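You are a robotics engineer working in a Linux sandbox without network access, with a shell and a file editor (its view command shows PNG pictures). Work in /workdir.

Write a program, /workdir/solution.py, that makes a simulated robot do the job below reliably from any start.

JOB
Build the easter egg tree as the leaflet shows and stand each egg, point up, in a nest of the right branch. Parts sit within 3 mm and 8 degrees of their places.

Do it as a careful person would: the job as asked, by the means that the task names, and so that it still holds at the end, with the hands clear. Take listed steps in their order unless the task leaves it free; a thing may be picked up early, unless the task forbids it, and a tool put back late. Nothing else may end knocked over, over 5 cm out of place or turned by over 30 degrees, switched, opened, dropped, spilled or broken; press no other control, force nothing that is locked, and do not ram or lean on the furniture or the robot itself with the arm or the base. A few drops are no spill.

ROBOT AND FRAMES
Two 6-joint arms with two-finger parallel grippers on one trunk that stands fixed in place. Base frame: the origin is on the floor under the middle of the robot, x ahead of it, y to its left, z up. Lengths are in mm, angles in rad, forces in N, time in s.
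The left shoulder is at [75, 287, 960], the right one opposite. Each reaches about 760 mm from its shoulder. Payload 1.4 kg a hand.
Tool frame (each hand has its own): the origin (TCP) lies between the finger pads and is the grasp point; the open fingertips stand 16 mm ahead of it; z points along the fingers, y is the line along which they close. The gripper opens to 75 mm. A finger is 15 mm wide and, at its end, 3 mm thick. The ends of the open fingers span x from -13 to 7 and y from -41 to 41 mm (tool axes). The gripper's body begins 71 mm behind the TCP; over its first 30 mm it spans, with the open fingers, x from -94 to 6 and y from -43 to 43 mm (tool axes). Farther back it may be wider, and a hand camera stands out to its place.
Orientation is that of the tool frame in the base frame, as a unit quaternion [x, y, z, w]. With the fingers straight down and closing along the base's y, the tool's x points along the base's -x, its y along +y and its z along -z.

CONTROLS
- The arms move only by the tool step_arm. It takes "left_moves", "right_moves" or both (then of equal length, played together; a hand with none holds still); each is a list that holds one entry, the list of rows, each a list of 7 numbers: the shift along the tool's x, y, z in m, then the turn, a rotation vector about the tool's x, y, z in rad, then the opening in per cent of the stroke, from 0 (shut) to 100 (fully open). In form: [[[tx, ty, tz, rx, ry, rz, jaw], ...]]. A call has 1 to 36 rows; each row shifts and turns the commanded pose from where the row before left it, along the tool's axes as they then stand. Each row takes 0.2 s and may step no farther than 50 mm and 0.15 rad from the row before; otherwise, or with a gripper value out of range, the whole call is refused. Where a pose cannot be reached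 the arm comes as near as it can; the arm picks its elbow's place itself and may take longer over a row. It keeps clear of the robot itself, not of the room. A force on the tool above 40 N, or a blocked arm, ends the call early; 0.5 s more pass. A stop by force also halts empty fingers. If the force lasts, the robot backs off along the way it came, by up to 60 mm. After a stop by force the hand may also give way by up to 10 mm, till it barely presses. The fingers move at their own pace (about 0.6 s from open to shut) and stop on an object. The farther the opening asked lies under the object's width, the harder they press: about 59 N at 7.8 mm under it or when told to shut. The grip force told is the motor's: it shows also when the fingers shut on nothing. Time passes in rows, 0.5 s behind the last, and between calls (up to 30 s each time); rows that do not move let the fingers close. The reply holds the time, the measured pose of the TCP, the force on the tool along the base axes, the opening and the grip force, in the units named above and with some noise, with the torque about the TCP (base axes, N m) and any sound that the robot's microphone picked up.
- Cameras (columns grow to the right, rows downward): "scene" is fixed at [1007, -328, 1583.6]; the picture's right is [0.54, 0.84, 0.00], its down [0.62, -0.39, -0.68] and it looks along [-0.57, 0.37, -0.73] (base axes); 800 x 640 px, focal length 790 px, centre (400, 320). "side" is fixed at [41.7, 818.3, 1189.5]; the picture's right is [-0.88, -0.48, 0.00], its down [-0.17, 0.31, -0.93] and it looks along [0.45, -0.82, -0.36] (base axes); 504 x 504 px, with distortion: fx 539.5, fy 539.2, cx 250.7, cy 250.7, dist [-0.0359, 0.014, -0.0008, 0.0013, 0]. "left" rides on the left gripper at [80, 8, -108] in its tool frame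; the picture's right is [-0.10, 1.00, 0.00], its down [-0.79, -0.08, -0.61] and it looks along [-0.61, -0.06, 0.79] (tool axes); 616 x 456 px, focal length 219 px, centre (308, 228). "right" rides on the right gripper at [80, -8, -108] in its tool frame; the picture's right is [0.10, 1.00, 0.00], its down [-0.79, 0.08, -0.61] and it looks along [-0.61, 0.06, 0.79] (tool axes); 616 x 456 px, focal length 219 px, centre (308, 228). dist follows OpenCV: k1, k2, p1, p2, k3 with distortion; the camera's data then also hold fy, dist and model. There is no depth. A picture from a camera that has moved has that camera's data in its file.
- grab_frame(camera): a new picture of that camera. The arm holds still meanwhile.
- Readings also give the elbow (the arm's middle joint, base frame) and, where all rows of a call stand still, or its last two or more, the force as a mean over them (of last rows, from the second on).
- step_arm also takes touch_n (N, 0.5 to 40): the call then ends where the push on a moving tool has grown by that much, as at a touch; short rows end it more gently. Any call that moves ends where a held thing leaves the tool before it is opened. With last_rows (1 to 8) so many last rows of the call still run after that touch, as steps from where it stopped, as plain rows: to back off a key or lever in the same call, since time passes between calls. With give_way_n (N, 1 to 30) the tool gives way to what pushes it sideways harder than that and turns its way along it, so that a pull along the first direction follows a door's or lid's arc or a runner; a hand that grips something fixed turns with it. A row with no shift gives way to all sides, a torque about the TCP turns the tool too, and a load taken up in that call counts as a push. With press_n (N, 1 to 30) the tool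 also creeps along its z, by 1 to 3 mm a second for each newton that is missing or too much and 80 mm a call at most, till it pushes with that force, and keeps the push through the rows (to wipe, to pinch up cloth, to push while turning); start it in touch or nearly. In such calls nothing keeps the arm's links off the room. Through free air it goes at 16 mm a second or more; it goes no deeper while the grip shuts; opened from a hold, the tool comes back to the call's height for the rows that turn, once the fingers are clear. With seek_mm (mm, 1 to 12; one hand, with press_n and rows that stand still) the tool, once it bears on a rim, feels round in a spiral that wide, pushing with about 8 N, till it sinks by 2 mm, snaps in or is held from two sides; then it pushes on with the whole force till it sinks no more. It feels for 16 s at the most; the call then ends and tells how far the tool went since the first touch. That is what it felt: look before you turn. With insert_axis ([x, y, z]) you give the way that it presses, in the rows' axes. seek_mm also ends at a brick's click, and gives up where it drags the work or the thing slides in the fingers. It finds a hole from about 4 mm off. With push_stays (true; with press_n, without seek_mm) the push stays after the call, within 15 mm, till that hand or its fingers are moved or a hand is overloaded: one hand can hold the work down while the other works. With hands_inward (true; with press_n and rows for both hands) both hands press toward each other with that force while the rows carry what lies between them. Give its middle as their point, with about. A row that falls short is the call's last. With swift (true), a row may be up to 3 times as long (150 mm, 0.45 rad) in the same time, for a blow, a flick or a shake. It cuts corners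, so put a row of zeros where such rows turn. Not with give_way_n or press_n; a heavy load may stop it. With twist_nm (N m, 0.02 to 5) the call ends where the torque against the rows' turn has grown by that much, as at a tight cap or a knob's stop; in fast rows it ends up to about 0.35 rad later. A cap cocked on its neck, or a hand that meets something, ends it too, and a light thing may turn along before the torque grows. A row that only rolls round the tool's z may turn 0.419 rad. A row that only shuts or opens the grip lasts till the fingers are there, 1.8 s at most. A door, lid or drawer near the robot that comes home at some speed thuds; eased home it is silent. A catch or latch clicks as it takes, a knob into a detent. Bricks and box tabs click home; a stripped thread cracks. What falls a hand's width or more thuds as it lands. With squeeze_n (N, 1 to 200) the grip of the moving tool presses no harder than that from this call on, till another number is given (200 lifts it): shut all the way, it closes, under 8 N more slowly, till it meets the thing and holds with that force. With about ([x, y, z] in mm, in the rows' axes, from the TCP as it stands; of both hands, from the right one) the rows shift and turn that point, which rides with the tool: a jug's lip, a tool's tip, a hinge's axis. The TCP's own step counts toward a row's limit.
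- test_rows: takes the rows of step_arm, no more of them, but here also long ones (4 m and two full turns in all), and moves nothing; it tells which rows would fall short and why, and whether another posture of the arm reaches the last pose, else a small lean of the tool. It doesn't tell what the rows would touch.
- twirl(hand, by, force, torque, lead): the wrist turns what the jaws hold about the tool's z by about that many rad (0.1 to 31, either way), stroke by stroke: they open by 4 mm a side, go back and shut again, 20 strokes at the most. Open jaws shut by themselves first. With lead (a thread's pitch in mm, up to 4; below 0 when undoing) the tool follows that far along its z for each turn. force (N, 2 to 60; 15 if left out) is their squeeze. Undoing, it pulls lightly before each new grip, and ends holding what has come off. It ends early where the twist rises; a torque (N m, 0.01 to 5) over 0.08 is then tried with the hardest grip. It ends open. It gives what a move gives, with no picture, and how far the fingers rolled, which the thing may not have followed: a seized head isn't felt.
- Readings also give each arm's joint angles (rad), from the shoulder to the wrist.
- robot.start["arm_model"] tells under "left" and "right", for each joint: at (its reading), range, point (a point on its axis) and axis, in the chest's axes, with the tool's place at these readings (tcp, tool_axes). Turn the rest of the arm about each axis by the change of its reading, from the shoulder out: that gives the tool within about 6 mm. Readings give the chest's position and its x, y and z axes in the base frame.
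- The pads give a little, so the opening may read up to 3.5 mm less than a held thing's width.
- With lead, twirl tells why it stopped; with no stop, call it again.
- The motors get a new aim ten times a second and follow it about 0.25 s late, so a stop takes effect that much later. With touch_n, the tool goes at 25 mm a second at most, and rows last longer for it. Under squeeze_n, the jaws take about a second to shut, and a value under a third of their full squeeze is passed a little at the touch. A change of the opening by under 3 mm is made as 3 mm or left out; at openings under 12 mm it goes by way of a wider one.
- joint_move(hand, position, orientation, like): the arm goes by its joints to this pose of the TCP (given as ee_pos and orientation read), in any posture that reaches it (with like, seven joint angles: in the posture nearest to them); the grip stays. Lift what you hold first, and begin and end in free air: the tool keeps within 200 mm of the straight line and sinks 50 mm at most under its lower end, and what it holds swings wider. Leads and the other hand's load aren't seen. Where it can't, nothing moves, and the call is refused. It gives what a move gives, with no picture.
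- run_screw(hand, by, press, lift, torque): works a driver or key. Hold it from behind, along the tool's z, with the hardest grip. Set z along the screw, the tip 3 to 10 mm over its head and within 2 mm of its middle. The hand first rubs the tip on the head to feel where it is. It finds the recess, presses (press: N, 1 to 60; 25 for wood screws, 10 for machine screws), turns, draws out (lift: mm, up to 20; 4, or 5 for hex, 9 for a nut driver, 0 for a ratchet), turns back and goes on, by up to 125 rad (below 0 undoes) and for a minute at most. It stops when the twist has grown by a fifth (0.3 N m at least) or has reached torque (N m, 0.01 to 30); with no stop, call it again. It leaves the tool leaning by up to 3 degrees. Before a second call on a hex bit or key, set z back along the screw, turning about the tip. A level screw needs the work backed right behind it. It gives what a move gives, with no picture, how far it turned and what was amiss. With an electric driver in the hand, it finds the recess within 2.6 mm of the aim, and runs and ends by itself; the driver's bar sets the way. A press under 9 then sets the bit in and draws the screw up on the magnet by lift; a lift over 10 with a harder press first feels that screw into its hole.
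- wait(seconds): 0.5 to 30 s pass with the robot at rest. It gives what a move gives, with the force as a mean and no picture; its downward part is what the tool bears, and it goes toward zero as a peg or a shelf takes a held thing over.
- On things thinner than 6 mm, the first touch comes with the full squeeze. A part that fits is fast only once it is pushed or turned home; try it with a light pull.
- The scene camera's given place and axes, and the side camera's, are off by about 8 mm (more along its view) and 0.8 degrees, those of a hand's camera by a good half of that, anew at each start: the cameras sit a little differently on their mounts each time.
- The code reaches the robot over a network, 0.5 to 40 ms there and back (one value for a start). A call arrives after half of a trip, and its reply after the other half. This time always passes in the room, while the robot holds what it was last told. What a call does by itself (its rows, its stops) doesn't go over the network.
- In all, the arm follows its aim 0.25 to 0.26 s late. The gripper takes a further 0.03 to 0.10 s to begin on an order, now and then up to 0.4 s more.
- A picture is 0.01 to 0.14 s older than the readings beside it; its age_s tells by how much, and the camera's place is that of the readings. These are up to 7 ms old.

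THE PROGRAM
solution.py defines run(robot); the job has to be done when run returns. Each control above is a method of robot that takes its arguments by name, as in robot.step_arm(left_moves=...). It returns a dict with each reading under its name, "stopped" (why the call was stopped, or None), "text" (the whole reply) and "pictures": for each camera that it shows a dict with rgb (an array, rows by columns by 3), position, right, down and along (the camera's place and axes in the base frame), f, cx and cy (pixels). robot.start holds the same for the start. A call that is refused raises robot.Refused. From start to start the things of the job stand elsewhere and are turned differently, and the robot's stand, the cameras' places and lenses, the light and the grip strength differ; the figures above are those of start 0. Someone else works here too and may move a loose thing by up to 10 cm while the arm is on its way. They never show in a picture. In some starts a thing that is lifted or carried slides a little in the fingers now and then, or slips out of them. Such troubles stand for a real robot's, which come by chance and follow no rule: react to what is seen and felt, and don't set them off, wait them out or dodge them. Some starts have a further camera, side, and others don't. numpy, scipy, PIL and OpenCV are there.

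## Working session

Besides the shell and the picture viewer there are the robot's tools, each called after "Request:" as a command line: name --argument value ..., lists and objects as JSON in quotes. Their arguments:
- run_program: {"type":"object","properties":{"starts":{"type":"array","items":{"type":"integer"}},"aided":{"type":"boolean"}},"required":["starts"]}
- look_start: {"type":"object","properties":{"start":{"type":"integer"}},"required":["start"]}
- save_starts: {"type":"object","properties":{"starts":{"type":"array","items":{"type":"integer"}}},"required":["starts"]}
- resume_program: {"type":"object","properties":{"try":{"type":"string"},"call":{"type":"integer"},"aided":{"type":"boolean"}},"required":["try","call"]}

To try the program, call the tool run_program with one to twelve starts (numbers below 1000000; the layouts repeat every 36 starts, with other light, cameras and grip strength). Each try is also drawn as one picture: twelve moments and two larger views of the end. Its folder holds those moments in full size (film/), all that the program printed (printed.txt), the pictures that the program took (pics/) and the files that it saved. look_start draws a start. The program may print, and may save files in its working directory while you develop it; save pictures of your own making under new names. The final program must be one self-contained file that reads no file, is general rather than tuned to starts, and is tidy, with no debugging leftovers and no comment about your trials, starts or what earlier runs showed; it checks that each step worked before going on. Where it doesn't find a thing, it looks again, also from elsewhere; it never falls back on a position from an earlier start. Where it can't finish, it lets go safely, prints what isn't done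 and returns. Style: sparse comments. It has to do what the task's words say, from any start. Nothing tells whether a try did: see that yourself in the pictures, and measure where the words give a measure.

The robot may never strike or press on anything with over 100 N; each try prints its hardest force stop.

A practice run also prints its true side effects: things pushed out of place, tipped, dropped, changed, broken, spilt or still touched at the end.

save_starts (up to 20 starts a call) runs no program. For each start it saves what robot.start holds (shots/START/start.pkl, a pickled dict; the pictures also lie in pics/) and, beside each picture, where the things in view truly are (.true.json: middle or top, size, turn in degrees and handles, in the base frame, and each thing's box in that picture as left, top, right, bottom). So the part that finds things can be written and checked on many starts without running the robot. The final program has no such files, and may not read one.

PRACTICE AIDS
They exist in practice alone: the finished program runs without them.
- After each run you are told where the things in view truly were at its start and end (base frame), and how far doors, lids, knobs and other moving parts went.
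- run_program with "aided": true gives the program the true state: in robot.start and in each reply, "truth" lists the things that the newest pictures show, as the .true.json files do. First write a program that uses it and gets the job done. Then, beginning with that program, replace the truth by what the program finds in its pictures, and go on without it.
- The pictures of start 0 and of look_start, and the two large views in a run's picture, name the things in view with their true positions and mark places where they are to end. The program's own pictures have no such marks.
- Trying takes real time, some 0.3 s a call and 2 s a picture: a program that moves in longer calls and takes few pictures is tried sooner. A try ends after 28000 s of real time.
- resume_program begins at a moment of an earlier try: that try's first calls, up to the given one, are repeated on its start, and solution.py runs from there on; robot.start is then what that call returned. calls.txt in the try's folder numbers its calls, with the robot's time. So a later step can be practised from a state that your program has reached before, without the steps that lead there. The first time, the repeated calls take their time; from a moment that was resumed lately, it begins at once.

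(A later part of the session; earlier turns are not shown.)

```bash
cd /workdir; cat src/a_geom.py src/b_shapes.py
```

```text
from collections import Counter
from functools import cache
from itertools import product, takewhile
from types import SimpleNamespace

import cv2
import numpy as np
from scipy import ndimage
from scipy.linalg import block_diag
from scipy.spatial import ConvexHull
from scipy.spatial.distance import cdist
from scipy.spatial.transform import Rotation

DEG = np.pi / 180
UP = np.array([0.0, 0.0, 1.0])


# ---------------------------------------------------------------- poses

def turn(axis, angle):
    c, s = np.cos(angle), np.sin(angle)
    i, j = (axis + 1) % 3, (axis + 2) % 3
    R = np.eye(3)
    R[i, i] = R[j, j] = c
    R[j, i], R[i, j] = s, -s
    return R


def pose(p=(0, 0, 0), R=np.eye(3)):
    T = np.eye(4)
    T[:3, :3], T[:3, 3] = R, p
    return T


def upright(p, yaw=0.0):
    return pose(p, turn(2, yaw))


def inv(T):
    return pose(-T[:3, :3].T @ T[:3, 3], T[:3, :3].T)


def apply(T, points):
    return np.asarray(points) @ T[:3, :3].T + T[:3, 3]


def rotvec(R):
    return Rotation.from_matrix(R).as_rotvec()


def screw(d):
    return pose(d[:3], Rotation.from_rotvec(d[3:]).as_matrix())


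def twist(T):
    return np.r_[T[:3, 3], rotvec(T[:3, :3])]


def shifted(T, d):
    return pose(T[:3, 3] + d, T[:3, :3])


def lean(T):
    return np.arccos(np.clip(T[2, 2], -1, 1))


def heading(T):
    return np.arctan2(T[1, 0] - T[0, 1], T[0, 0] + T[1, 1])


def wrap(angle, period=2 * np.pi):
    return (angle + period / 2) % period - period / 2


def unit(v):
    return v / np.maximum(np.linalg.norm(v, axis=-1, keepdims=True), 1e-9)


def skew(v):
    return np.array([[0, -v[2], v[1]], [v[2], 0, -v[0]], [-v[1], v[0], 0]])


# ---------------------------------------------------------------- shapes (mm)

class Solid:
    """A convex piece of one stuff. Only its edges within the heights `span` are looked for in pictures."""

    def __init__(self, points, stuff, span=(-np.inf, np.inf)):
        points = np.asarray(points, float)
        hull = ConvexHull(points)
        self.planes, face = np.unique(hull.equations.round(4), axis=0, return_inverse=True)
        i, k = np.nonzero((hull.neighbors > np.arange(len(face))[:, None]) & (face[hull.neighbors] != face[:, None]))
        self.ends = points[np.c_[hull.simplices[i, (k + 1) % 3], hull.simplices[i, (k + 2) % 3]]]
        self.faces = np.c_[face[i], face[hull.neighbors[i, k]]]
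        self.sharp = self.planes[self.faces, :3].prod(1).sum(1) < 0.5
        self.triangles, self.normals = points[hull.simplices], hull.equations[:, :3]
        self.points, self.stuff, self.span = points[hull.vertices], STUFFS.index(stuff), span
        self.centre = (points.min(0) + points.max(0)) / 2
        self.radius = np.linalg.norm(points - self.centre, axis=1).max()

    def distance(self, points):
        return (points @ self.planes[:, :3].T + self.planes[:, 3]).max(1)


def box(x, y, z):
    return [(a, b, c) for a in x for b in y for c in z]


def lathe(profile, x=0.0, n=28):
    a = np.arange(n) * 2 * np.pi / n
    return np.concatenate([np.c_[x + r * np.cos(a), r * np.sin(a), np.full(n, z)] for r, z in profile])


def slab(outline, half):
    return [(x, y, z) for x, z in outline for y in (-half, half)]


def peg(z0, z1):
    return Solid(box((-6.1, 6.1), (-6.1, 6.1), (z0, z1)), 'trunk')


def board_shape():
    rim = ((2.3, 0), (0.7, -0.7), (0, -2.3), (0, -9.5), (0.9, -11.3))
    return [Solid([p for cut, z in rim for p in box((cut - 149.8, 149.8 - cut), (cut - 370, 370 - cut), (z,))], 'board')]


def foot_shape():
    return [Solid(lathe([(60.8, 7.3), (59.5, 15.5), (29.3, FOOT_TOP)], n=48), 'foot'), Solid(lathe([(67, 0), (67, 6.8)]), 'board', UNSEEN)]


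def branch_shape(reach):
    bar = [box(side * np.array(x), side * np.array(y), (0, BAR_TOP - 0.2))
           for side in (-1, 1) for x, y in (((7, reach - 21), (-12.3, 12.3)), ((-7, 7), (7, 12.3)))]
    return [Solid(points, 'branch') for points in bar] + [
        Solid(lathe([(22.2, 0.6), (22.9, 6), (22.9, NEST_TOP)], x), 'nest') for x in (-reach, reach)]


def egg_shape(stuff):
    a = np.linspace(0.2, np.pi - 0.2, 13)
    width = 20.85 * np.sin(a) * (1 + 0.14 * np.cos(a) + 0.05 * np.cos(a) ** 2)
    return [Solid(lathe(zip(width, 27.4 - 28 * np.cos(a)), n=20), stuff, (10, 99))]


def bird_shape():
    tail = [(-24.5, 56.5), (-28.7, 50), (-19.5, 32), (-11, 42)]
    belly = [(-19.5, 32), (-10, 25), (0.8, 22.7), (10.5, 23.7), (21, 33), (5, 43.3), (-11, 42)]
    head = [(21, 33), (22.7, 47), (22, 54.5), (17, 59.7), (9.5, 54.5), (5, 43.3)]
    beak = [(22.7, 47), (28, 51.5), (22, 54.5)]
    return [Solid(slab(WING, 7.4), 'red'), Solid(lathe([(13.5, 0), (13.5, 21.8), (11.5, 24.3)]), 'bird')] + [
        Solid(slab(outline, 7.2), 'bird') for outline in (tail, belly, head, beak)]


def hand_shape(opening):
    solids = [Solid(box((-94, 6), (-46, 46), (-101, -68)), 'grip', UNSEEN),
              Solid(lathe([(33, -101), (33, -200)], -44, 8), 'grip', UNSEEN),
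              Solid(box((-20, 92), (-20, 20), (-140, -103)), 'grip', UNSEEN)]
    for side in (-1, 1):
        rings = [box((back, 6.5), side * (opening / 2 + np.array([-0.4, thick])), (z,)) for z, back, thick in
                 ((14, -5.5, 2.2), (-11, -24.3, 6.4), (-37, -43, 16.7), (-58, -92, 24), (-80, -94, 24))]
        solids += [Solid(a + b, 'grip', (-28, 20)) for a, b in zip(rings, rings[1:])]
    return solids


# Log colour beside that of the board (red over green, green over blue, brightness): the path that shade and gloss
# take each stuff along, and the spread about it. The grip stands for all that is grey.
COLOURS = {
    'table': ([(-0.30, -0.08, -0.55), (-0.30, -0.12, -0.27), (-0.27, -0.14, -0.1)], (0.032, 0.034, 0.2)),
    'board': ([(0.03, 0.05, -0.25), (0, 0, 0), (-0.04, -0.05, 0.15)], (0.018, 0.024, 0.16)),
    'trunk': ([(0.29, 0.22, -1.12), (0.18, 0, -0.75)], (0.033, 0.045, 0.3)),
    'foot': ([(0.53, 0.19, -1.2), (0.31, -0.06, -0.8), (0.03, -0.21, -0.2)], (0.06, 0.045, 0.22)),
    'branch': ([(-0.25, 0.05, -0.2), (-0.5, 0.15, -0.8), (-0.47, 0.22, -1.2)], (0.08, 0.065, 0.22)),
    'nest': ([(0.04, 0.3, -0.15), (0.14, 0.46, -1.0)], (0.028, 0.07, 0.24)),
    'red': ([(0.5, 0, -0.8), (1.03, -0.09, -1.0), (0.2, -0.21, -0.1)], (0.11, 0.08, 0.24)),
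    'blue': ([(-0.13, -0.38, -0.5), (-0.28, -0.63, -0.66), (-0.55, -0.85, -0.72)], (0.055, 0.045, 0.33)),
    'yellow': ([(0.04, 0.3, 0), (0.13, 0.7, -0.5), (0.14, 1.2, -0.55)], (0.04, 0.14, 0.28)),
    'bird': ([(0.08, 0.14, -0.7), (-0.06, -0.05, 0.1)], (0.022, 0.032, 0.24)),
    'grip': ([(-0.03, -0.12, -1.3), (-0.14, -0.28, -0.9), (-0.09, -0.23, 0.2)], (0.04, 0.05, 0.45)),
}
STUFFS = list(COLOURS)
PALE, REDS, GREENS, OCHRES = ([STUFFS.index(stuff) for stuff in kin.split()]
                              for kin in ('board bird', 'red foot trunk', 'table branch', 'nest yellow trunk'))
UNSEEN = (0, 0)
FOOT_TOP, TRUNK_TOP, BAR_TOP, NEST_TOP, EGG_BELLY = 26.0, 34.0, 12.0, 17.3, 22.0
WING = [(-14.6, 38.7), (8.2, 33.5), (-3.1, 27.1)]
REACH = {'long branch': 110.0, 'middle branch': 85.0, 'short branch': 57.0}
EGGS = {'red egg': 'long branch', 'blue egg': 'middle branch', 'yellow egg': 'short branch'}
PEGS = {'peg': (FOOT_TOP, 42.0), 'trunk piece': (TRUNK_TOP, 62.0)}
SHAPES = {
    'board': board_shape(),
    'foot': foot_shape(),
    'peg': [peg(FOOT_TOP + 1.2, 42)],
    'trunk piece': [Solid(lathe([(13.55, 0), (13.55, TRUNK_TOP)]), 'trunk'), peg(TRUNK_TOP, 62)],
    'bird': bird_shape(),
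    **{kind: branch_shape(reach) for kind, reach in REACH.items()},
    **{kind: egg_shape(kind.split()[0]) for kind in EGGS},
}


class Body:
    """A pose on a parent (None: the room), with its covariance in the body's own axes."""

    def __init__(self, T, spread=(1, 1, 1, 1, 1, 1), parent=None):
        self.put(T, spread, parent)

    @property
    def T(self):
        return self.parent.T @ self.local if self.parent else self.local

    def put(self, T, spread, parent=None):
        self.parent, self.local, self.cov = parent, inv(parent.T) @ T if parent else T, np.zeros((6, 6))
        self.loosen(spread)

    def loosen(self, spread):
        """Add doubt: mm along and degrees about the base axes."""
        R = np.kron(np.eye(2), self.T[:3, :3])
        self.cov = self.cov + R.T @ np.diag((np.array(spread) * np.repeat([1, DEG], 3)) ** 2) @ R

    def tether(self, place, spread):
        """Take it to lie within `spread` mm of this place on its parent, whatever earlier pictures seemed to show."""
        self.local = pose(place, self.local[:3, :3])
        self.cov = block_diag(np.diag(np.square(spread)), self.cov[3:, 3:])

    def chain(self):
        return [self] + (self.parent.chain() if self.parent else [])

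    def levelled(self):
        """The pose that it would have if neither it nor anything under it leaned."""
        T = upright(self.local[:3, 3], heading(self.local))
        return self.parent.levelled() @ T if self.parent else T


class Thing(Body):
    def __init__(self, kind, T, spread, parent=None):
        super().__init__(T, spread, parent)
        self.kind, self.solids = kind, SHAPES.get(kind)


def cast(things, eye, rays):
    """Where rays from the eye first meet the things: depth, index of the thing, stuff and surface normal."""
    n = len(rays)
    depth, owner, stuff, normal = np.full(n, 1e4), np.full(n, -1), np.zeros(n, int), np.zeros((n, 3))
    for index, thing in enumerate(things):
        T = thing.T
        origin, local = apply(inv(T), eye), rays @ T[:3, :3]
        for solid in thing.solids:
            to = solid.centre - origin
            near = np.flatnonzero(to @ to - np.maximum(local @ to, 0) ** 2 < solid.radius ** 2)
            if not len(near):
                continue
            slope = local[near] @ solid.planes[:, :3].T
            t = -(solid.planes[:, :3] @ origin + solid.planes[:, 3]) / np.where(slope == 0, 1e-12, slope)
            enter = np.where(slope < 0, t, -np.inf)
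            first = enter.max(1)
            hit = (first < np.where(slope < 0, np.inf, t).min(1)) & (first > 20) & (first < depth[near])
            k = near[hit]
            depth[k], owner[k], stuff[k] = first[hit], index, solid.stuff
            normal[k] = solid.planes[enter[hit].argmax(1), :3] @ T[:3, :3].T
    return depth, owner, stuff, normal
```

```bash
cd /workdir; cat src/c_vision.py
```

```text
# ---------------------------------------------------------------- seeing

def mode(samples, start, width):
    for _ in range(6):
        weight = np.exp(-0.5 * (((samples - start) / width) ** 2).sum(1))
        start = (weight @ samples + 2 * start) / (weight.sum() + 2)
    return start


TONE_LEAST, TONE_STEP, TONE_CELLS = np.array([-0.9, -1.1, -2.4]), np.array([0.016, 0.02, 0.15]), (140, 140, 22)


@cache
def colour_table():
    """The odds of each stuff, on a grid of colours."""
    cells, table = np.float32(np.indices(TONE_CELLS).reshape(3, -1).T * TONE_STEP + TONE_LEAST), []
    for path, spread in COLOURS.values():
        beads = np.concatenate([np.linspace(a, b, 8) for a, b in zip(path, path[1:])])
        table.append(((1 + cdist(cells / spread, beads / spread, 'sqeuclidean') / 8) ** -5.5).mean(1) / np.prod(spread) / 16)
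    return np.float32(table)


def camera(picture):
    return pose(picture['position'], Rotation.from_matrix(np.c_[picture['right'], picture['down'], picture['along']]).as_matrix())


class View:
    """A picture from a camera whose pose is the body `eye`."""

    def __init__(self, picture, eye):
        self.eye, self.f = eye, picture['f']
        self.centre = np.array([picture['cx'], picture['cy']]) - 0.5
        self.rgb = cv2.GaussianBlur(np.asarray(picture['rgb'], np.float32), (0, 0), 0.6)
        self.size = np.array(self.rgb.shape[1::-1])
        r, g, b = np.log(self.rgb + 8).transpose(2, 0, 1)
        self.tone = np.stack([r - g, g - b, (r + g + b) / 3], -1)

    def project(self, points):
        c = apply(inv(self.eye.T), points)
        return c[..., :2] / np.maximum(c[..., 2:], 1e-3) * self.f + self.centre

    def inside(self, u, border=0):
        return ((u >= border) & (u <= self.size - 1 - border)).all(-1)

    def rays(self, u):
        return unit(np.c_[(u - self.centre) / self.f, np.ones(len(u))])

    def cast(self, things, u):
        T = self.eye.T
        return cast(things, T[:3, 3], self.rays(u) @ T[:3, :3].T)

    def grid(self, step):
        return np.mgrid[:self.size[1]:step, :self.size[0]:step][::-1].transpose(1, 2, 0)

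    def at(self, image, u):
        u = np.rint(np.clip(u, 0, self.size - 1)).astype(int)
        return image[u[..., 1], u[..., 0]]

    def balance(self, things, board=None):
        """Rate each pixel as each stuff, with the board and the table setting the colours. Returns the board's."""
        u = self.grid(8).reshape(-1, 2)
        tones, on_board = self.at(self.tone, u), self.cast(things, u)[2] == STUFFS.index('board')
        width, step = np.array([0.05, 0.07, 0.4]), np.mean(COLOURS['table'][0], 0)
        if board is None:
            fits = [np.exp(-0.5 * (((tones[:, None] - tones[on_board][::5] - d) / width) ** 2).sum(2)) for d in (0, step)]
            board = tones[on_board][::5][(fits[0][on_board].sum(0) * fits[1].sum(0)).argmax()]
        board = mode(tones[on_board], board, width)
        table = mode(tones[~on_board], board + step, width)
        light = table - step if (self.at(self.rgb, u)[on_board, 0] > 250).sum() > 0.3 * on_board.sum() else board
        cells = [np.ravel_multi_index(np.moveaxis(np.rint((self.tone - zero - TONE_LEAST) / TONE_STEP).astype(int), 2, 0), TONE_CELLS, 'clip')
                 for zero in (light, board)]
        self.odds = np.array([odds[cells[i in PALE]] for i, odds in enumerate(colour_table())])
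        # For each stuff: 1 where a pixel may be of it, -1 where it is plainly another, 0 where that cannot be told.
        rival = self.odds[:-1].max(0)
        agree = self.odds > rival / 5
        agree[PALE] = agree[PALE].any(0)
        akin = agree.copy()
        for kin in (REDS, GREENS, OCHRES):
            akin[kin] |= agree[kin].any(0)
        self.verdict = (np.int8(agree) - ~akin) * (rival > np.maximum(self.odds[-1], 0.3))
        return board

    def verdicts(self, stuff, u):
        col, row = np.moveaxis(np.clip(u + 0.5, 0, self.size - 1).astype(int), -1, 0)
        return self.verdict[stuff, row, col] * self.inside(u)

    def samples(self, things, wanted, margin):
        """Points on the wanted things, in the camera's axes, with their stuffs; small patches get more than their share."""
        u = np.mgrid[-margin:self.size[0] + margin:6, -margin:self.size[1] + margin:6].reshape(2, -1).T
        depth, owner, stuff, _ = self.cast(things, u)
        patch = (owner + 1) * len(STUFFS) + stuff
        chance = np.sqrt(32 / np.bincount(patch)[patch]) * np.array([thing in wanted for thing in things] + [False])[owner]
        keep = np.random.default_rng(0).random(len(u)) < chance
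        return self.rays(u[keep]) * depth[keep, None], stuff[keep]

    def discord(self, points, stuff, moves=np.zeros((1, 6))):
        """For each small move of the camera, the share of the points that fall on a wrong colour."""
        c = points - moves[:, None, :3] - np.cross(moves[:, None, 3:], points)
        verdict = self.verdicts(stuff, c[..., :2] / np.maximum(c[..., 2:], 1) * self.f + self.centre)
        return ((verdict < 0).sum(1) + 5) / ((verdict != 0).sum(1) + 20)

    def align(self, things, wanted, cov):
        """Move the camera, within the doubt `cov`, to where the picture's colours best agree with the things."""
        rng, root, (points, stuff) = np.random.default_rng(0), np.linalg.cholesky(cov), self.samples(things, wanted, 48)
        tries, best = rng.normal(size=(900, 6)), np.zeros((1, 6))
        for _ in range(7):
            tries = np.r_[best, tries]
            best = tries[np.argsort(self.discord(points, stuff, tries @ root.T) + 0.006 * (tries ** 2).sum(1))[:20]]
            tries = best[rng.integers(20, size=250)] + rng.multivariate_normal(np.zeros(6), np.cov(best.T) * 0.4, 250)
        self.eye.local = self.eye.local @ screw(root @ best[0])

    def locate(self, things, wanted, enough=0.4):
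        """Fit the camera to the edges of the wanted things, by way of their colours if need be. Returns the fit's merit."""
        eye, start, cov, fits = self.eye, self.eye.local, self.eye.cov, []
        for widen in (0, 2, 10):
            eye.local, eye.cov = start, cov
            if widen:
                self.align(things, wanted, (cov + np.diag(np.repeat([2, 0.01], 3) ** 2)) * widen)
            refine([self], things, [eye], (12, 6, 3), wanted)
            found = self.last.found
            fits.append((found.sum() / (len(found) + 20) - 2 * self.discord(*self.samples(things, wanted, 0))[0], eye.local))
            if fits[-1][0] > enough:
                break
        merit, eye.local = max(fits, key=lambda fit: fit[0])
        return merit

    def outline(self, things, wanted):
        """Points on the visible edges of the wanted things, their normals in the picture and what is on either side."""
        eye, parts = self.eye.T[:3, 3], []
        for thing in wanted:
            T = thing.T
            origin = apply(inv(T), eye)
            for solid in thing.solids:
                front = (solid.planes[:, :3] @ origin + solid.planes[:, 3] > 0)[solid.faces]
                ends = solid.ends[(front[:, 0] != front[:, 1]) | (front.all(1) & solid.sharp)]
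                gap = (6 if thing.kind == 'board' else 3) * max(np.linalg.norm(origin - solid.centre), 100) / self.f
                marks = np.r_[0, np.cumsum(np.linalg.norm(ends[:, 1] - ends[:, 0], axis=1))]
                along = np.arange(gap / 2, marks[-1], gap)
                k = np.searchsorted(marks, along) - 1
                way = unit(ends[k, 1] - ends[k, 0])
                x = ends[k, 0] + way * (along - marks[k])[:, None]
                rows = np.c_[x, apply(T, x), way @ T[:3, :3].T, np.full(len(x), things.index(thing))]
                parts.append(rows[(x[:, 2] > solid.span[0]) & (x[:, 2] < solid.span[1])])
        rows = np.concatenate(parts)
        rows = rows[self.inside(self.project(rows[:, 3:6]), 4)]
        local, world, way, owner = rows[:, :3], rows[:, 3:6], rows[:, 6:9], rows[:, 9].astype(int)
        u, far = self.project(world), np.linalg.norm(world - eye, axis=1)
        n = unit(self.project(world + 0.1 * way) - u) @ [[0, 1], [-1, 0]]
        depth, met, stuff, normal = (a.reshape(3, len(u), *a.shape[1:])
                                     for a in self.cast(things, np.r_[u, u - 1.2 * n, u + 1.2 * n]))
        hidden = (depth[0] < far - 1) | ((met[1:] != owner) & (depth[1:] < far - 8)).any(0) | (met[1:] != owner).all(0)
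        plain = (stuff[1] == stuff[2]) & ((normal[1] * normal[2]).sum(1) > 0.8) & (abs(depth[1] - depth[2]) < 8)
        keep = ~hidden & ~plain & (stuff[1:] != STUFFS.index('grip')).any(0)
        outward = (met[1] == owner) * 1.0 - (met[2] == owner)
        return SimpleNamespace(local=local[keep], owner=owner[keep], u=u[keep], n=n[keep], sides=stuff[1:, keep], outward=outward[keep])

    def across(self, m, steps):
        """The colours at these steps (pixels) across the outline m, and where they were taken."""
        line = np.float32(m.u[:, None] + m.n[:, None] * steps[:, None])
        beside = np.float32(m.n @ [[0, 1], [-1, 0]])[:, None]
        if not len(line):
            return np.zeros((0, len(steps), 3)), line
        return sum(cv2.remap(self.rgb, line + k * beside, None, cv2.INTER_LINEAR, borderMode=cv2.BORDER_REPLICATE)
                   for k in (-1, 0, 1)) / 3, line

    def match(self, things, wanted, reach):
        """The outline, with the best edge within reach (pixels) across each point and how good that edge is."""
        m = self.outline(things, wanted)
        steps = np.arange(-reach - 5, reach + 5.1, 0.5)
        rgb, line = self.across(m, steps)
        slope = np.linalg.norm(np.gradient(rgb, axis=1), axis=2) * 2
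        pixel = np.rint(np.clip(line, 0, self.size - 1)).astype(int)
        first, second = (self.odds[side[:, None], pixel[..., 1], pixel[..., 0]] for side in m.sides)
        vote = ndimage.uniform_filter1d((first - second) / (first + second + 1), 7, axis=1)
        change = (np.roll(vote, 6, 1) - np.roll(vote, -6, 1)) / 2
        alike = np.isin(m.sides, [STUFFS.index('bird'), STUFFS.index('board')]).all(0) | (m.sides[0] == m.sides[1])
        trust = np.where(alike[:, None], 0.3 * (reach < 5), np.clip(change + 0.2 * (reach < 5), 0, 1))
        peak = (slope >= np.roll(slope, 1, 1)) & (slope >= np.roll(slope, -1, 1)) & (abs(steps) <= reach) & (slope > 2.5)
        merit = peak * trust * np.minimum(slope / 12, 1)
        j = np.clip((merit * slope ** 0.3 * np.exp(-0.5 * (steps / reach) ** 2)).argmax(1), 1, len(steps) - 2)
        a, b, c = (slope[np.arange(len(j)), j + k] for k in (-1, 0, 1))
        m.goal = m.u + m.n * (steps[j] + np.clip(0.25 * (a - c) / np.minimum(a - 2 * b + c, -1e-6), -1, 1))[:, None]
        m.weight = merit[np.arange(len(j)), j]
        return m


def refine(views, things, free, reaches, wanted=None):
    """Move the free bodies until the things' outlines lie on the edges in the views.

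    Returns, for each thing, how many outline points were in sight and which share of them found an edge.
    """
    priors = [(vars(body).pop('rest', body.local), np.linalg.inv(body.cov)) for body in free]
    for reach in reaches:
        matches = [view.match(things, wanted or things, reach) for view in views]
        for tolerance in np.array([1, 0.7, 0.5, 0.4]) * reach / 4 + 0.3:
            H, g = block_diag(*[P for _, P in priors]), np.concatenate(
                [P @ twist(inv(body.local) @ rest) for body, (rest, P) in zip(free, priors)])
            poses = np.array([thing.T for thing in things])
            for view, m in zip(views, matches):
                world = np.einsum('nij,nj->ni', poses[m.owner, :3], np.c_[m.local, np.ones(len(m.local))])
                m.miss = ((m.goal - view.project(world)) * m.n).sum(1)
                c = apply(inv(view.eye.T), world)
                push = (np.c_[m.n, -(m.n * c[:, :2]).sum(1) / c[:, 2]] * view.f / c[:, 2:]) @ view.eye.T[:3, :3].T
                J = np.zeros((len(world), 6 * len(free)))
                for i, body in enumerate(free):
                    sign = np.array([body in thing.chain() for thing in things])[m.owner] * 1.0 - (body is view.eye)
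                    k, T = np.flatnonzero(sign), body.T
                    along = push[k] @ T[:3, :3] * sign[k, None]
                    J[k, 6 * i:6 * i + 6] = np.c_[along, np.cross(apply(inv(T), world[k]), along)]
                weight = m.weight / (1 + (m.miss / tolerance) ** 2) ** 2 / max(0.7, tolerance) ** 2
                # Blur and shade shift and swell each outline as a whole, by a part of a pixel.
                slack = np.c_[0.2 * m.n, 0.4 * m.outward][:, None] * (m.owner[:, None] == np.unique(m.owner))[..., None]
                rows = np.c_[J, m.miss, slack.reshape(len(J), 3 * slack.shape[1])]
                M, n = rows.T @ (rows * weight[:, None]), len(g) + 1
                M = M[:n, :n] - M[:n, n:] @ np.linalg.solve(M[n:, n:] + np.eye(len(M) - n), M[n:, :n])
                H, g = H + M[:-1, :-1], g + M[:-1, -1]
            for body, d in zip(free, np.linalg.solve(H, g).reshape(-1, 6)):
                body.local = body.local @ screw(d)
    cov = np.linalg.inv(H)
    for i, body in enumerate(free):
        body.cov = cov[6 * i:6 * i + 6, 6 * i:6 * i + 6]
    for view, m in zip(views, matches):
        view.last, m.found = m, (m.weight > 0.05) & (abs(m.miss) < 1)
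    owner, found = np.concatenate([m.owner for m in matches]), np.concatenate([m.found for m in matches])
    return {thing: ((owner == i).sum(), found[owner == i].sum() / max((owner == i).sum(), 1)) for i, thing in enumerate(things)}


# ---------------------------------------------------------------- finding

def resting(kind):
    """The ways a thing can rest on a level surface, as poses about a point of that surface."""
    def spun(T, step, end=360):
        return [upright((0, 0, 0), yaw) @ T for yaw in np.arange(0, end, step) * DEG]

    if kind in REACH:
        return spun(np.eye(4), 4, 180)
    if kind == 'bird':
        sides = [pose((0, 32 * s, 13.5), turn(0, 99 * s * DEG)) for s in (-1, 1)]
        return spun(np.eye(4), 8) + spun(sides[0], 8) + spun(sides[1], 8)
    lying = pose((-24, 0, 13.5 if kind == 'trunk piece' else 21), turn(1, np.pi / 2))
    return [np.eye(4)] + ([] if kind == 'foot' else spun(lying, 15))


@cache
def skin(kind):
    """Points spread over a thing's surface, with their normals, the area each stands for and their stuff."""
    rng, parts = np.random.default_rng(0), []
    solids = [solid for solid in SHAPES[kind] if solid.span != UNSEEN]
    for solid in solids:
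        t = solid.triangles
        area = np.linalg.norm(np.cross(t[:, 1] - t[:, 0], t[:, 2] - t[:, 0]), axis=1) / 2
        k = rng.choice(len(t), 400, p=area / area.sum())
        points = np.einsum('nk,nkj->nj', rng.dirichlet([1, 1, 1], 400), t[k])
        bare = np.flatnonzero(np.all([(other.distance(points) > 0.19) | (other is solid) for other in solids], 0))
        few = bare[:180 // len(solids)]
        parts.append((points[few], solid.normals[k[few]], np.full(len(few), area.sum() * len(bare) / 400 / len(few)),
                      np.full(len(few), solid.stuff)))
    return [np.concatenate(a) for a in zip(*parts)]


def likeness(views, things, thing):
    """A thing's pixels: the share with a wrong colour (of its worst stuff), the count with the right one, the share in sight."""
    points, normals, area, stuff = skin(thing.kind)
    points, normals, tally, shown = apply(thing.T, points), normals @ thing.T[:3, :3].T, np.zeros((3, len(STUFFS))), 0
    for view in views:
        to_eye, u = view.eye.T[:3, 3] - points, view.project(points)
        far = np.linalg.norm(to_eye, axis=1)
        facing, bare = (to_eye * normals).sum(1) / far, view.cast(things, u)[0] > far - 1.5
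        pixels, verdict = area * facing * (facing > 0.3) * (view.f / far) ** 2, view.verdicts(stuff, u) * bare
        tally += [np.bincount(stuff, pixels * view.inside(u) * (verdict == sign), len(STUFFS)) for sign in (-1, 0, 1)]
        shown = max(shown, pixels @ (bare & view.inside(u)) / pixels.sum())
    return SimpleNamespace(wrong=(tally[0] / ((1, 0.5, 1) @ tally + 30)).max(), right=tally[2].sum(), shown=shown)


def gains(view, things):
    """For every third pixel: how much better each stuff explains it than the things do, and their depth."""
    u = view.grid(3)
    depth, _, stuff, _ = view.cast(things, u.reshape(-1, 2))
    odds, stuff = view.odds[:, ::3, ::3], stuff.reshape(u.shape[:2])
    known = np.where(stuff < 2, odds[:2].max(0), np.take_along_axis(odds, stuff[None], 0)[0])
    return np.clip(np.log((odds + 1) / (known + 1)), -2.5, 2.5) * view.verdict[:, ::3, ::3].any(0), depth.reshape(u.shape[:2])


def evidence(views, maps, surface, T, shifts):
    """How much a thing posed at T and moved by each of the shifts adds to explaining the views."""
    points, normals, area, stuff = surface
    points, normals, total = apply(T, points), normals @ T[:3, :3].T, 0
    for view, (gain, depth) in zip(views, maps):
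        to_eye = view.eye.T[:3, 3] - points - shifts[:, None]
        far = np.linalg.norm(to_eye, axis=2)
        pixels = area * np.maximum((to_eye * normals).sum(2), 0) * view.f ** 2 / far ** 3
        u = view.project(points + shifts[:, None])
        col, row = np.moveaxis(((np.clip(u, 0, view.size - 3) + 1.5) / 3).astype(int), 2, 0)
        total = total + (gain[stuff, row, col] * pixels * view.inside(u) * (depth[row, col] > far - 6)).sum(1)
    return total


def candidates(views, things, kind, spots, seats):
    """The likeliest poses of one more thing of this kind, resting on one of the spots, and the seats that it may be in."""
    maps, surface, rests = [gains(view, things) for view in views], skin(kind), resting(kind)
    hint = 0
    for view, (gain, _) in zip(views, maps):
        near, u = ndimage.uniform_filter(gain[SHAPES[kind][0].stuff], 3), view.project(spots + UP * 16)
        hint = hint + np.maximum(near[tuple((np.clip(u, 0, view.size - 1)[:, ::-1] / 3).astype(int).T)], 0) * view.inside(u)
    spots = spots[np.argsort(-hint)[:max(min((hint > 0.5).sum(), 900), 1)]]
    scores = np.array([evidence(views, maps, surface, T, spots) for T in rests])
    ways, least = np.array([T[:3, 2] for T in rests]), max(0.2 * scores.max(), 30)
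    found = []
    for standing in (True, False) * 4:
        i, j = np.unravel_index((scores * ((ways[:, 2:] > 0.5) == standing)).argmax(), scores.shape)
        if scores[i, j] > least:
            found.append(shifted(rests[i], spots[j]))
            scores[np.ix_(np.linalg.norm(ways - ways[i], axis=1) < 1, np.linalg.norm(spots - spots[j], axis=1) < 14)] = 0
    return found, [T for T in seats if evidence(views, maps, surface, T, np.zeros((1, 3)))[0] > least]


def wings(view, things):
    """The red patches in a view that have pale wood all round them and are none of the things, each as its pixels."""
    red = view.odds[REDS].max(0) > np.delete(view.odds, REDS, 0).max(0)
    pale = view.odds[PALE].max(0) > np.delete(view.odds, PALE, 0).max(0) / 4
    labels, found = ndimage.label(red, np.ones((3, 3)))[0], []
    for i, (rows, cols) in enumerate(ndimage.find_objects(labels)):
        window = np.s_[max(rows.start - 5, 0):rows.stop + 5, max(cols.start - 5, 0):cols.stop + 5]
        away, green = ndimage.distance_transform_edt(labels[window] != i + 1), view.rgb[window][..., 1]
        rim = (away > 2) & (away < 3.5)
        if 8 < (away == 0).sum() < 3000 and pale[window][rim].mean() > 0.65:
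            half = (np.percentile(green[away == 0], 10) + np.median(green[rim])) / 2
            patch, rim = (np.argwhere(mask)[:, ::-1] + (window[1].start, window[0].start) for mask in ((away < 2) & (green < half), rim))
            within, around = (np.isin(view.cast(things, u)[2], REDS).sum() / max(len(u), 1) for u in (patch, rim))
            vivid = len(patch) > 20 and np.percentile(view.at(view.tone, patch)[:, 0], 80) > np.median(view.at(view.tone, rim)[:, 0]) + 0.35
            if vivid and (within < 0.2 or around > within - 0.15):
                found.append(patch)
    return found


def bird_candidates(views, things, kind, spots, seats):
    """The bird has the board's colour, so it is sought by its wing: resting poses that lay the wing on a red patch."""
    found, best = [], []
    for view in views:
        eye = view.eye.T[:3, 3]
        for patch, rest, level in product(wings(view, things), resting(kind), (spots[:, 2].min(), spots[:, 2].max())):
            ray = view.eye.T[:3, :3] @ np.r_[(patch.mean(0) - view.centre) / view.f, 1]
            corners = apply(rest, [(x, -7.4 * np.sign(ray @ rest[:3, 1]), z) for x, z in WING]) + UP * level
            shift = eye + ray * (corners[:, 2].mean() - eye[2]) / ray[2] - corners.mean(0)
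            triangle = np.c_[view.project(corners + shift), np.ones(3)]
            shared = (np.c_[patch, np.ones(len(patch))] @ np.linalg.pinv(triangle) > -0.03).all(1).sum()
            overlap = shared / (abs(np.linalg.det(triangle)) * 0.6 + len(patch) - shared)
            if overlap > 0.65 and ray[2] < 0 and np.linalg.norm(spots - shift - UP * level, axis=1).min() < 9:
                found.append((shifted(rest, shift + UP * level), overlap))
    for T, _ in sorted(found, key=lambda pair: -pair[1]):
        if all(np.linalg.norm((T - other)[:3] * (1, 1, 1, 0.02)) > 0.5 for other in best):
            best.append(T)
    return best[:12], seats


def riders(things, thing):
    return [other for other in things if thing in other.chain()]


def fit_alone(views, things, thing, T, spread, reaches):
    """Fit one thing, with all that it carries, from the pose T, and tell how well the views bear it out."""
    thing.put(T, spread, thing.parent)
    refine(views, things, [thing], reaches, riders(things, thing))
    found, weight, miss = np.concatenate([(view.last.found, view.last.weight, view.last.miss) for view in views], 1)
    fit = likeness(views, things, thing)
    fit.quality = (found + weight * np.exp(-2 * miss ** 2)).sum() / (len(miss) + 10) - fit.wrong
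    fit.share, fit.T, fit.cov = found.sum() / max(len(miss), 1), thing.T, thing.cov
    return fit


def keep_best(thing, fits):
    best = max(fits, key=lambda fit: fit.quality)
    thing.put(best.T, np.zeros(6), thing.parent)
    thing.cov = best.cov
    return best


def fit_spin(views, things, thing):
    """Turn a thing with a square peg about its axis to where the peg's edges stand out best."""
    start, angles, scores = thing.local, np.arange(-45, 45, 3) * DEG, []
    for angle in angles:
        thing.local, score = start @ upright((0, 0, 0), angle), 0
        for view in views:
            m = view.outline(things, [thing])
            tones = np.log(view.across(m, np.arange(-1.4, 1.5, 0.7))[0][m.local[:, 2] > PEGS[thing.kind][0] + 1] + 8)
            contrast = np.linalg.norm(tones[:, 2:] - tones[:, :-2], axis=2).max(1)
            score += (contrast / (contrast + 0.12) - 0.3).sum()
        scores.append(score + np.exp(-(angle / 0.15) ** 2))
    thing.local = start @ upright((0, 0, 0), angles[np.argmax(scores)])
    thing.cov[5, 5] += (2 * DEG) ** 2
    refine(views, things, [thing], (2, 1.5), [thing])


def fit_tipping(views, things, branch):
    """Fit a branch and all above it, trying the angles that an egg may have tipped it to."""
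    level = upright(branch.T[:3, 3], heading(branch.T))
    poses = [branch.T] + [level @ pose(R=turn(1, angle * DEG)) for angle in (0, -3.5, 3.5, -7, 7)]
    keep_best(branch, [fit_alone(views, things, branch, T, (3, 2, 1, 2, 2, 1.5), (7, 3, 1.5)) for T in poses])


def fit_tilt(views, things, egg, usual):
    """Fit an egg from its usual pose, which is favoured, from its present one and from poses that are rolled over."""
    def fit(T):
        return fit_alone(views, things, egg, T, (3, 3, 3, 8, 8, 8), (6, 3, 1.5))

    def rolled(T, angle, count):
        belly = pose(UP * EGG_BELLY)
        return [fit(T @ belly @ screw(np.r_[0, 0, 0, turn(2, k * 2 * np.pi / count)[0] * angle * DEG]) @ inv(belly)) for k in range(count)]

    present, cov = egg.T, egg.cov
    plain = fit_alone(views, things, egg, usual, (2, 2, 1, 2, 2, 2), (5, 2.5, 1.5))
    plain.quality += 0.12
    if np.allclose(usual, present):
        plain.T, plain.cov = present, cov
    fits = [plain, fit(present)] + rolled(usual, 28, 5)
    if keep_best(egg, fits).share < 0.75:
        fits += rolled(usual, 75, 7)
    best = keep_best(egg, fits)
    return best if best is plain else keep_best(egg, fits + rolled(best.T, 20, 4))


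def fit_widely(views, things, thing, axes, spread):
    """Fit a thing from many poses that are strewn round its present one by `spread` (mm, degrees) in the given axes."""
    rng, fits = np.random.default_rng(0), [fit_alone(views, things, thing, thing.T, (1, 1, 1, 1, 1, 1), (3, 1.5))]
    fits[0].quality += 0.15
    for scale in np.linspace(1.2, 0.4, 24):
        best = keep_best(thing, fits)
        if best.share > 0.8:
            break
        frame = pose(apply(best.T, skin(thing.kind)[0].mean(0)), axes)
        T = frame @ screw(rng.normal(size=6) * spread * np.repeat([scale, scale * DEG], 3)) @ inv(frame) @ best.T
        fits.append(fit_alone(views, things, thing, T, (4, 4, 4, 6, 6, 6), (10, 5, 2.5, 1.5)))
    return keep_best(thing, fits)


def find(views, things, kind, spots, seats):
    """The best fit of one more thing of this kind to the views, with the trust that it earns; or None."""
    thing, fits = Thing(kind, np.eye(4), np.ones(6)), []
    for seated, poses in enumerate((bird_candidates if kind == 'bird' else candidates)(views, things, kind, spots, seats)):
        for T in poses:
            lying = lean(T) > 1
            spread = (3, 3, 3, 5, 5, 10) if seated else (5, 5, 2, 10, 10, 15) if lying else (5, 5, 0.1, 0.1, 0.1, 15)
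            fit = fit_alone(views, things + [thing], thing, T, spread, (8, 4, 2, 1.5))
            if seated and kind in EGGS:
                fit = fit_tilt(views, things + [thing], thing, T)
            fit.thing = Thing(kind, fit.T, spread)
            fit.trust = (fit.quality + 0.25 * (kind == 'bird') - (0.25 if kind in EGGS else 0.1) * lying) * min(fit.shown / (0.5 if seated else 0.7), 1)
            if fit.quality > 0.35 and fit.wrong < 0.3 and fit.right > 60 and (seated or Room(things).gap(part_balls(kind, fit.T)) > -6):
                fits.append(fit)
    return max(fits, key=lambda fit: fit.trust * fit.right ** 0.2, default=None)


def find_board(view, level):
    """Where a level board at this height best lies between table on all sides, as the view shows it."""
    area = Thing('board', upright((450, 0, level)), np.ones(6))
    area.solids = [Solid(box((-250, 250), (-600, 600), (-1, 0)), 'board')]
    view.balance([area])
    cells = np.mgrid[50:950:5, -800:800:5].transpose(1, 2, 0)
    u = view.project(np.dstack([cells, np.full(cells.shape[:2], level)]))
    table, board = view.at(view.odds[0], u), view.at(view.odds[1], u)
    vote = np.float32((board - table) / (board + table + 1) * view.inside(u))
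    best = []
    for yaw in np.arange(-9, 10, 3) * DEG:
        off = abs(np.mgrid[-230:231:5, -440:441:5].transpose(1, 2, 0) @ turn(2, yaw)[:2, :2]) - (150, 370)
        edge = off.max(2)
        score = cv2.filter2D(vote, -1, np.float32(np.where(edge < 0, 0.3 + 0.7 * (edge > -40), -1.0 * (edge < 40))),
                             borderType=cv2.BORDER_CONSTANT)
        best.append((score.max(), yaw, *cells.reshape(-1, 2)[score.argmax()]))
    _, yaw, x, y = max(best)
    return upright((x, y, level), yaw)
```

```bash
cd /workdir; cat src/d_arm.py
```

```text
# ---------------------------------------------------------------- arms

class Mishap(Exception):
    """A step did not go as it should."""


UPPER, FORE, WRIST, BEND, TCP = 264.0, 252.24, 74.0, 0.24017, np.array([44.0, 0.0, 166.3])
LOWEST = np.array([-2.3, -1.45, 0.44, -1.47, -1.47, -1.97])
HIGHEST = np.array([2.3, 1.97, 2.95, 1.47, 1.47, 1.97])
PLAY = np.array([3.0, 1.0, 0.7, 0.8, 2.0, 1.3]) / 1000
STROKE, SPARE = 75.0, 0.07


def links(q):
    """The middles of the shoulder, the elbow and both wrist joints, from the arm's foot."""
    pitch = np.cumsum(q[1:4]) - (0, BEND, 0)
    out = 20 + np.r_[0, np.cumsum((UPPER, FORE, WRIST) * np.sin(pitch))]
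    return np.c_[out * np.cos(q[0]), out * np.sin(q[0]), np.r_[0, np.cumsum((UPPER, FORE, WRIST) * np.cos(pitch))]]


def forward(q):
    R = turn(2, q[0]) @ turn(1, q[1] + q[2] + q[3]) @ turn(0, q[4]) @ turn(2, q[5])
    return pose(links(q)[3] + R @ TCP, R)


def inverse(T):
    wrist = T[:3, 3] - T[:3, :3] @ TCP
    swing = np.arctan2(wrist[1], wrist[0])
    M = turn(2, swing).T @ T[:3, :3]
    pitch = np.arctan2(M[0, 2], M[2, 2]) % (2 * np.pi)
    out, up = np.hypot(wrist[0], wrist[1]) - 20 - WRIST * np.sin(pitch), wrist[2] - WRIST * np.cos(pitch)
    bend = np.arccos(np.clip((out ** 2 + up ** 2 - UPPER ** 2 - FORE ** 2) / (2 * UPPER * FORE), -1, 1))
    lift = np.arctan2(out, up) - np.arctan2(FORE * np.sin(bend), UPPER + FORE * np.cos(bend))
    return np.array([swing, lift, bend + BEND, pitch - lift - bend - BEND,
                     -np.arcsin(np.clip(M[1, 2], -1, 1)), np.arctan2(M[1, 0], M[1, 1])])


def load(q):
    """Roughly, the weight's lever on each joint."""
    levers = 0.62 * np.sin(np.cumsum(q[1:4]))
    return np.r_[0, np.cumsum(levers[::-1])[::-1], 0.4 * np.sin(q[4]) * np.cos(q[1:4].sum()), 0]


def slopes(f, x):
    """How the pose f(x) moves, in its own axes, with each element of x."""
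    back = inv(f(x))
    return np.array([twist(back @ f(x + d)) for d in 1e-5 * np.eye(len(x))]).T / 1e-5


@cache
def hand_balls(opening):
    """Balls (x, y, z, radius) that fill out the hand, in the tool's axes."""
    z = np.array([15.5, 9, 1, -8, -18, -28, -38, -49, -60])
    backs, thicks = np.interp(-z, (-16, 11, 37, 60), (-7, -26, -47, -92)), np.interp(-z, (-16, 11, 37, 60), (3, 7, 17, 24))
    balls = [(x, side * (opening / 2 + y), c, np.interp(-c, (0, 60), (0, 4)))
             for c, back, thick in zip(z, backs, thicks) for x in np.linspace(back, 6.5, int((6.5 - back) / 11) + 2)
             for side in (-1, 1) for y in (0, thick)]
    balls += [(x, y, -79, 10) for x in np.linspace(-86, -2, 7) for y in np.linspace(-35, 35, 6)]
    balls += [(-44, 0, c, 32) for c in (-105, -125, -145, -170)] + [(-82, 0, -98, 17)]
    return np.array(balls + [(x, 0, -120, 13) for x in range(-5, 75, 15)] + [(86, y, -116, 17) for y in (-7, 7)])


class Arm:
    """One arm: its readings, a running estimate of how they differ from the truth, and its moves."""

    def __init__(self, robot, name):
        self.robot, self.name, self.sign = robot, name, 1 if name == 'right' else -1
        self.foot = pose((60, -300 * self.sign, 960))
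        self.read(robot.start)
        self.command, self.jaw, self.side, self.held = self.told, STROKE, np.zeros(6), None
        self.lag = np.array([(-7, -28, -22, -19, -13, -13), (6, 22, 16, 16, 11, 12)]) / 1000
        picture = robot.start['pictures'].get(name) or robot.grab_frame(camera=name)['pictures'][name]
        self.mount = inv(self.told) @ camera(picture)
        # Joint offsets, joint sag, the foot's pose and the camera mount's pose.
        self.bias = np.zeros(24)
        self.doubt = np.diag(np.r_[0.015, 0.02, 0.02, 0.05, 0.04, 0.04, [0.012] * 6,
                                   np.repeat([8, 0.012, 3.5, 0.008], 3)] ** 2)
        self.eye, self.tone = Body(np.eye(4)), None
        self.hand = Thing('hand', inv(self.mount), (4, 4, 4, 0.3, 0.3, 0.3), self.eye)
        self.predict()
        self.home = self.joints(pose((340, -250 * self.sign, 970), downward(0, 5 * DEG)))
        self.park = self.joints(pose((280, -460 * self.sign, 970), downward(-0.5 * self.sign, 0)))

    def read(self, reply):
        self.reply, self.opening = reply, reply[self.name + '_grip_width']
        self.told = pose(reply[self.name + '_ee_pos'], Rotation.from_quat(reply[self.name + '_orientation']).as_matrix())
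        j = reply[self.name + '_joint angles']
        q = np.array([self.sign * j[0], j[1], j[3], j[4], self.sign * (j[5] - np.pi / 2), self.sign * j[6]])
        scale = np.repeat([10, 1400], 3)
        J, off = slopes(forward, q) * scale[:, None], twist(inv(self.foot @ forward(q)) @ self.told) * scale
        self.q = q + np.linalg.solve(J.T @ J + 1e6 * np.eye(6), J.T @ off)

    def eye_at(self, q, side, bias):
        true = q + bias[:6] + bias[6:12] * load(q) - PLAY * side
        return self.foot @ screw(bias[12:18]) @ forward(true) @ self.mount @ screw(bias[18:])

    def predict(self):
        self.eye.local = self.expected = self.eye_at(self.q, self.side, self.bias)
        self.H = slopes(lambda bias: self.eye_at(self.q, self.side, bias), self.bias)
        self.eye.cov = self.spread = self.H @ self.doubt @ self.H.T + np.diag(np.repeat([0.1, 3e-4], 3) ** 2)
        self.before = self.foot @ screw(self.bias[12:18])
        self.after = self.mount @ screw(self.bias[18:]) @ self.hand.local
        self.hand.solids = hand_shape(self.opening)

    def learn(self):
        """Take the camera's pose as fitted to a picture into the estimate."""
        seen, cov = self.eye.local, self.eye.cov
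        gain = self.doubt @ self.H.T @ np.linalg.inv(self.spread)
        for _ in range(2):
            self.bias = self.bias + gain @ twist(inv(self.eye_at(self.q, self.side, self.bias)) @ seen)
        self.doubt = self.doubt - gain @ (self.spread - cov) @ gain.T
        self.predict()

    def tool(self, q, side=0):
        return self.before @ forward(q + self.bias[:6] + self.bias[6:12] * load(q) - PLAY * side) @ self.after

    def unsure(self, q):
        """By how many mm the tool may lie beside where it is expected at q."""
        J = slopes(lambda bias: self.eye_at(q, 0, bias) @ self.hand.local, self.bias)[:3]
        return np.sqrt(np.trace(J @ self.doubt @ J.T))

    def joints(self, T, side=0, spare=0):
        """The readings at which the tool is truly at T, or None if they lie over `spare` beyond the ranges in use."""
        q = inverse(inv(self.before) @ T @ inv(self.after)) - self.bias[:6] + PLAY * side
        q = q - self.bias[6:12] * load(q)
        return q if (q > LOWEST - spare).all() and (q < HIGHEST + spare).all() and q[2] + self.bias[2] > 0.3 else None

    def balls(self, q, hand):
        """Balls that fill out the arm at q, with the given ones in its hand."""
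        joints = apply(self.foot, links(q))
        motor = joints[3] - turn(2, q[0]) @ turn(1, q[1:4].sum()) @ (62, 0, 0)
        limbs = np.concatenate([np.linspace(a, b, n) for a, b, n in zip(joints, joints[1:], (5, 7, 2))] + [[motor]])[2:]
        return np.r_[np.c_[apply(self.tool(q), hand[:, :3]), hand[:, 3]], np.c_[limbs, np.full(len(limbs), 42)]]

    def send(self, aims, rest, **options):
        """Command the joint angles one after the other, then hold still for `rest` rows."""
        rows, jaw = [], float(np.clip(self.jaw / STROKE * 100, 0, 100))
        for aim in aims:
            goal = self.foot @ forward(aim)
            whole = twist(inv(self.command) @ goal)
            for left in range(int(max(np.linalg.norm(whole[:3]) / 48, np.linalg.norm(whole[3:]) / 0.145)) + 1, 0, -1):
                d = twist(inv(self.command) @ goal) / left
                self.command = self.command @ screw(d)
                rows.append([*map(float, d[:3] / 1000), *map(float, d[3:]), jaw])
        rows += [[0, 0, 0, 0, 0, 0, jaw]] * rest
        start = self.q
        for i in range(0, len(rows), 36):
            reply = self.robot.step_arm(**{self.name + '_moves': [rows[i:i + 36]]}, **options)
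            trouble = reply['stopped'] or next((key for key in reply if 'out of reach' in key), None)
            self.read(reply)
            if trouble:
                self.restart()
                break
            if self.held and self.opening < 8:
                trouble = f'the {self.held.kind} is lost'
                break
        self.doubt[:6, :6] += np.eye(6) * (0.004 ** 2 * np.linalg.norm(self.q - start) + 0.0003 ** 2)
        self.predict()
        if trouble:
            raise Mishap(f'the {self.name} arm stopped: {trouble}')

    def restart(self):
        """After a stop, make the commanded pose a known one again."""
        self.command = shifted(self.told, UP * 3)
        try:
            self.robot.joint_move(hand=self.name, position=self.command[:3, 3].tolist(), like=list(self.reply[self.name + '_joint angles']),
                                  orientation=Rotation.from_matrix(self.command[:3, :3]).as_quat().tolist())
        except self.robot.Refused:
            self.command = self.told
        self.read(self.robot.wait(seconds=0.5))

    def friction(self, q):
        """By how much each joint trails its command at q, going down and going up its range."""
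        return self.lag * (1 + 0.6 * (abs(load(q)) - (0, 1, 0.68, 0.2, 0.1, 0)))

    def follow(self, route, pace=42, ease=False):
        """Go through the joint angles of the route, at `pace` mm a row, commanding ahead by the joints' friction.

        With ease, the commands end in the middle of the friction, where no joint creeps on.
        """
        aims, q, run = [], self.q, np.zeros(6)
        for goal in route:
            d = twist(inv(forward(q)) @ forward(goal))
            count = int(max(np.linalg.norm(d[:3]) / pace, np.linalg.norm(d[3:]) / 0.12, abs(goal - q).max() / 0.15)) + 1
            step = (goal - q) / count
            for _ in range(count):
                q, run = q + step, np.where(step * run > 0, run + step, step)
                self.side = np.clip(self.side + step / 0.003, -1, 1)
                aims.append(q + ([1 - self.side, 1 + self.side] * self.friction(q)).mean(0))
        self.send(aims + ([aims[-1], aims[-1], q + self.friction(q).mean(0)] if ease else []), 0 if ease else 2)
        for i in np.flatnonzero((abs(run) > 0.009) & (abs(self.q - q) < 0.02)):
            self.lag[int(run[i] > 0), i] += 0.4 * (q[i] - self.q[i])

    def line(self, T, pace=14):
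        """Take the tool straight to T."""
        start = self.hand.T
        d = twist(inv(start) @ T)
        count = int(np.linalg.norm(d[:3]) / 25) + 1
        route = [self.joints(start @ screw(d * (k + 1) / count), 0, SPARE) for k in range(count)]
        if route[-1] is None:
            raise Mishap(f'the {self.name} arm cannot reach')
        self.follow([q for q in route if q is not None], pace)

    def run_up(self, away):
        """A small step in all joints, enough to free each from its friction, that moves the tool about by `away`."""
        J = self.hand.T[:3, :3] @ slopes(self.tool, self.q)[:3]
        least, plain = np.array([9, 20, 16, 16, 15, 15]) / 1000, np.linalg.pinv(J) @ away
        steps = [signs * np.maximum(least, signs * plain) for signs in map(np.array, product((-1, 1), repeat=6))]
        return min((step for step in steps if step[1] < 0), key=lambda step: np.linalg.norm(J @ step - away))

    def hit(self, T, away):
        """Back off and come to T, so that every joint ends moving and lands alike each time."""
        back = self.run_up(away)
        q = self.joints(T, -np.sign(back), SPARE)
        if q is None:
            raise Mishap(f'the {self.name} arm cannot reach')
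        self.follow([q + back, q + back, q + back / 2, q], 40, ease=True)

    def dip(self, angle):
        """Lower the arm by the shoulder alone; friction holds the other joints where they are."""
        aim = self.q + self.friction(self.q).mean(0)
        aim[1] = self.q[1] + self.friction(self.q)[1, 1]
        self.side[1] = 1
        self.send([aim + np.eye(6)[1] * angle * k / 3 for k in (1, 2, 3)], 2)

    def shut(self, force):
        self.jaw = 0
        self.send([], 3, squeeze_n=force)

    def open(self, opening):
        """Stop leaning on what is held, then let go."""
        self.send([self.q + self.friction(self.q).mean(0)], 0)
        self.jaw = opening
        self.send([], 1)
```

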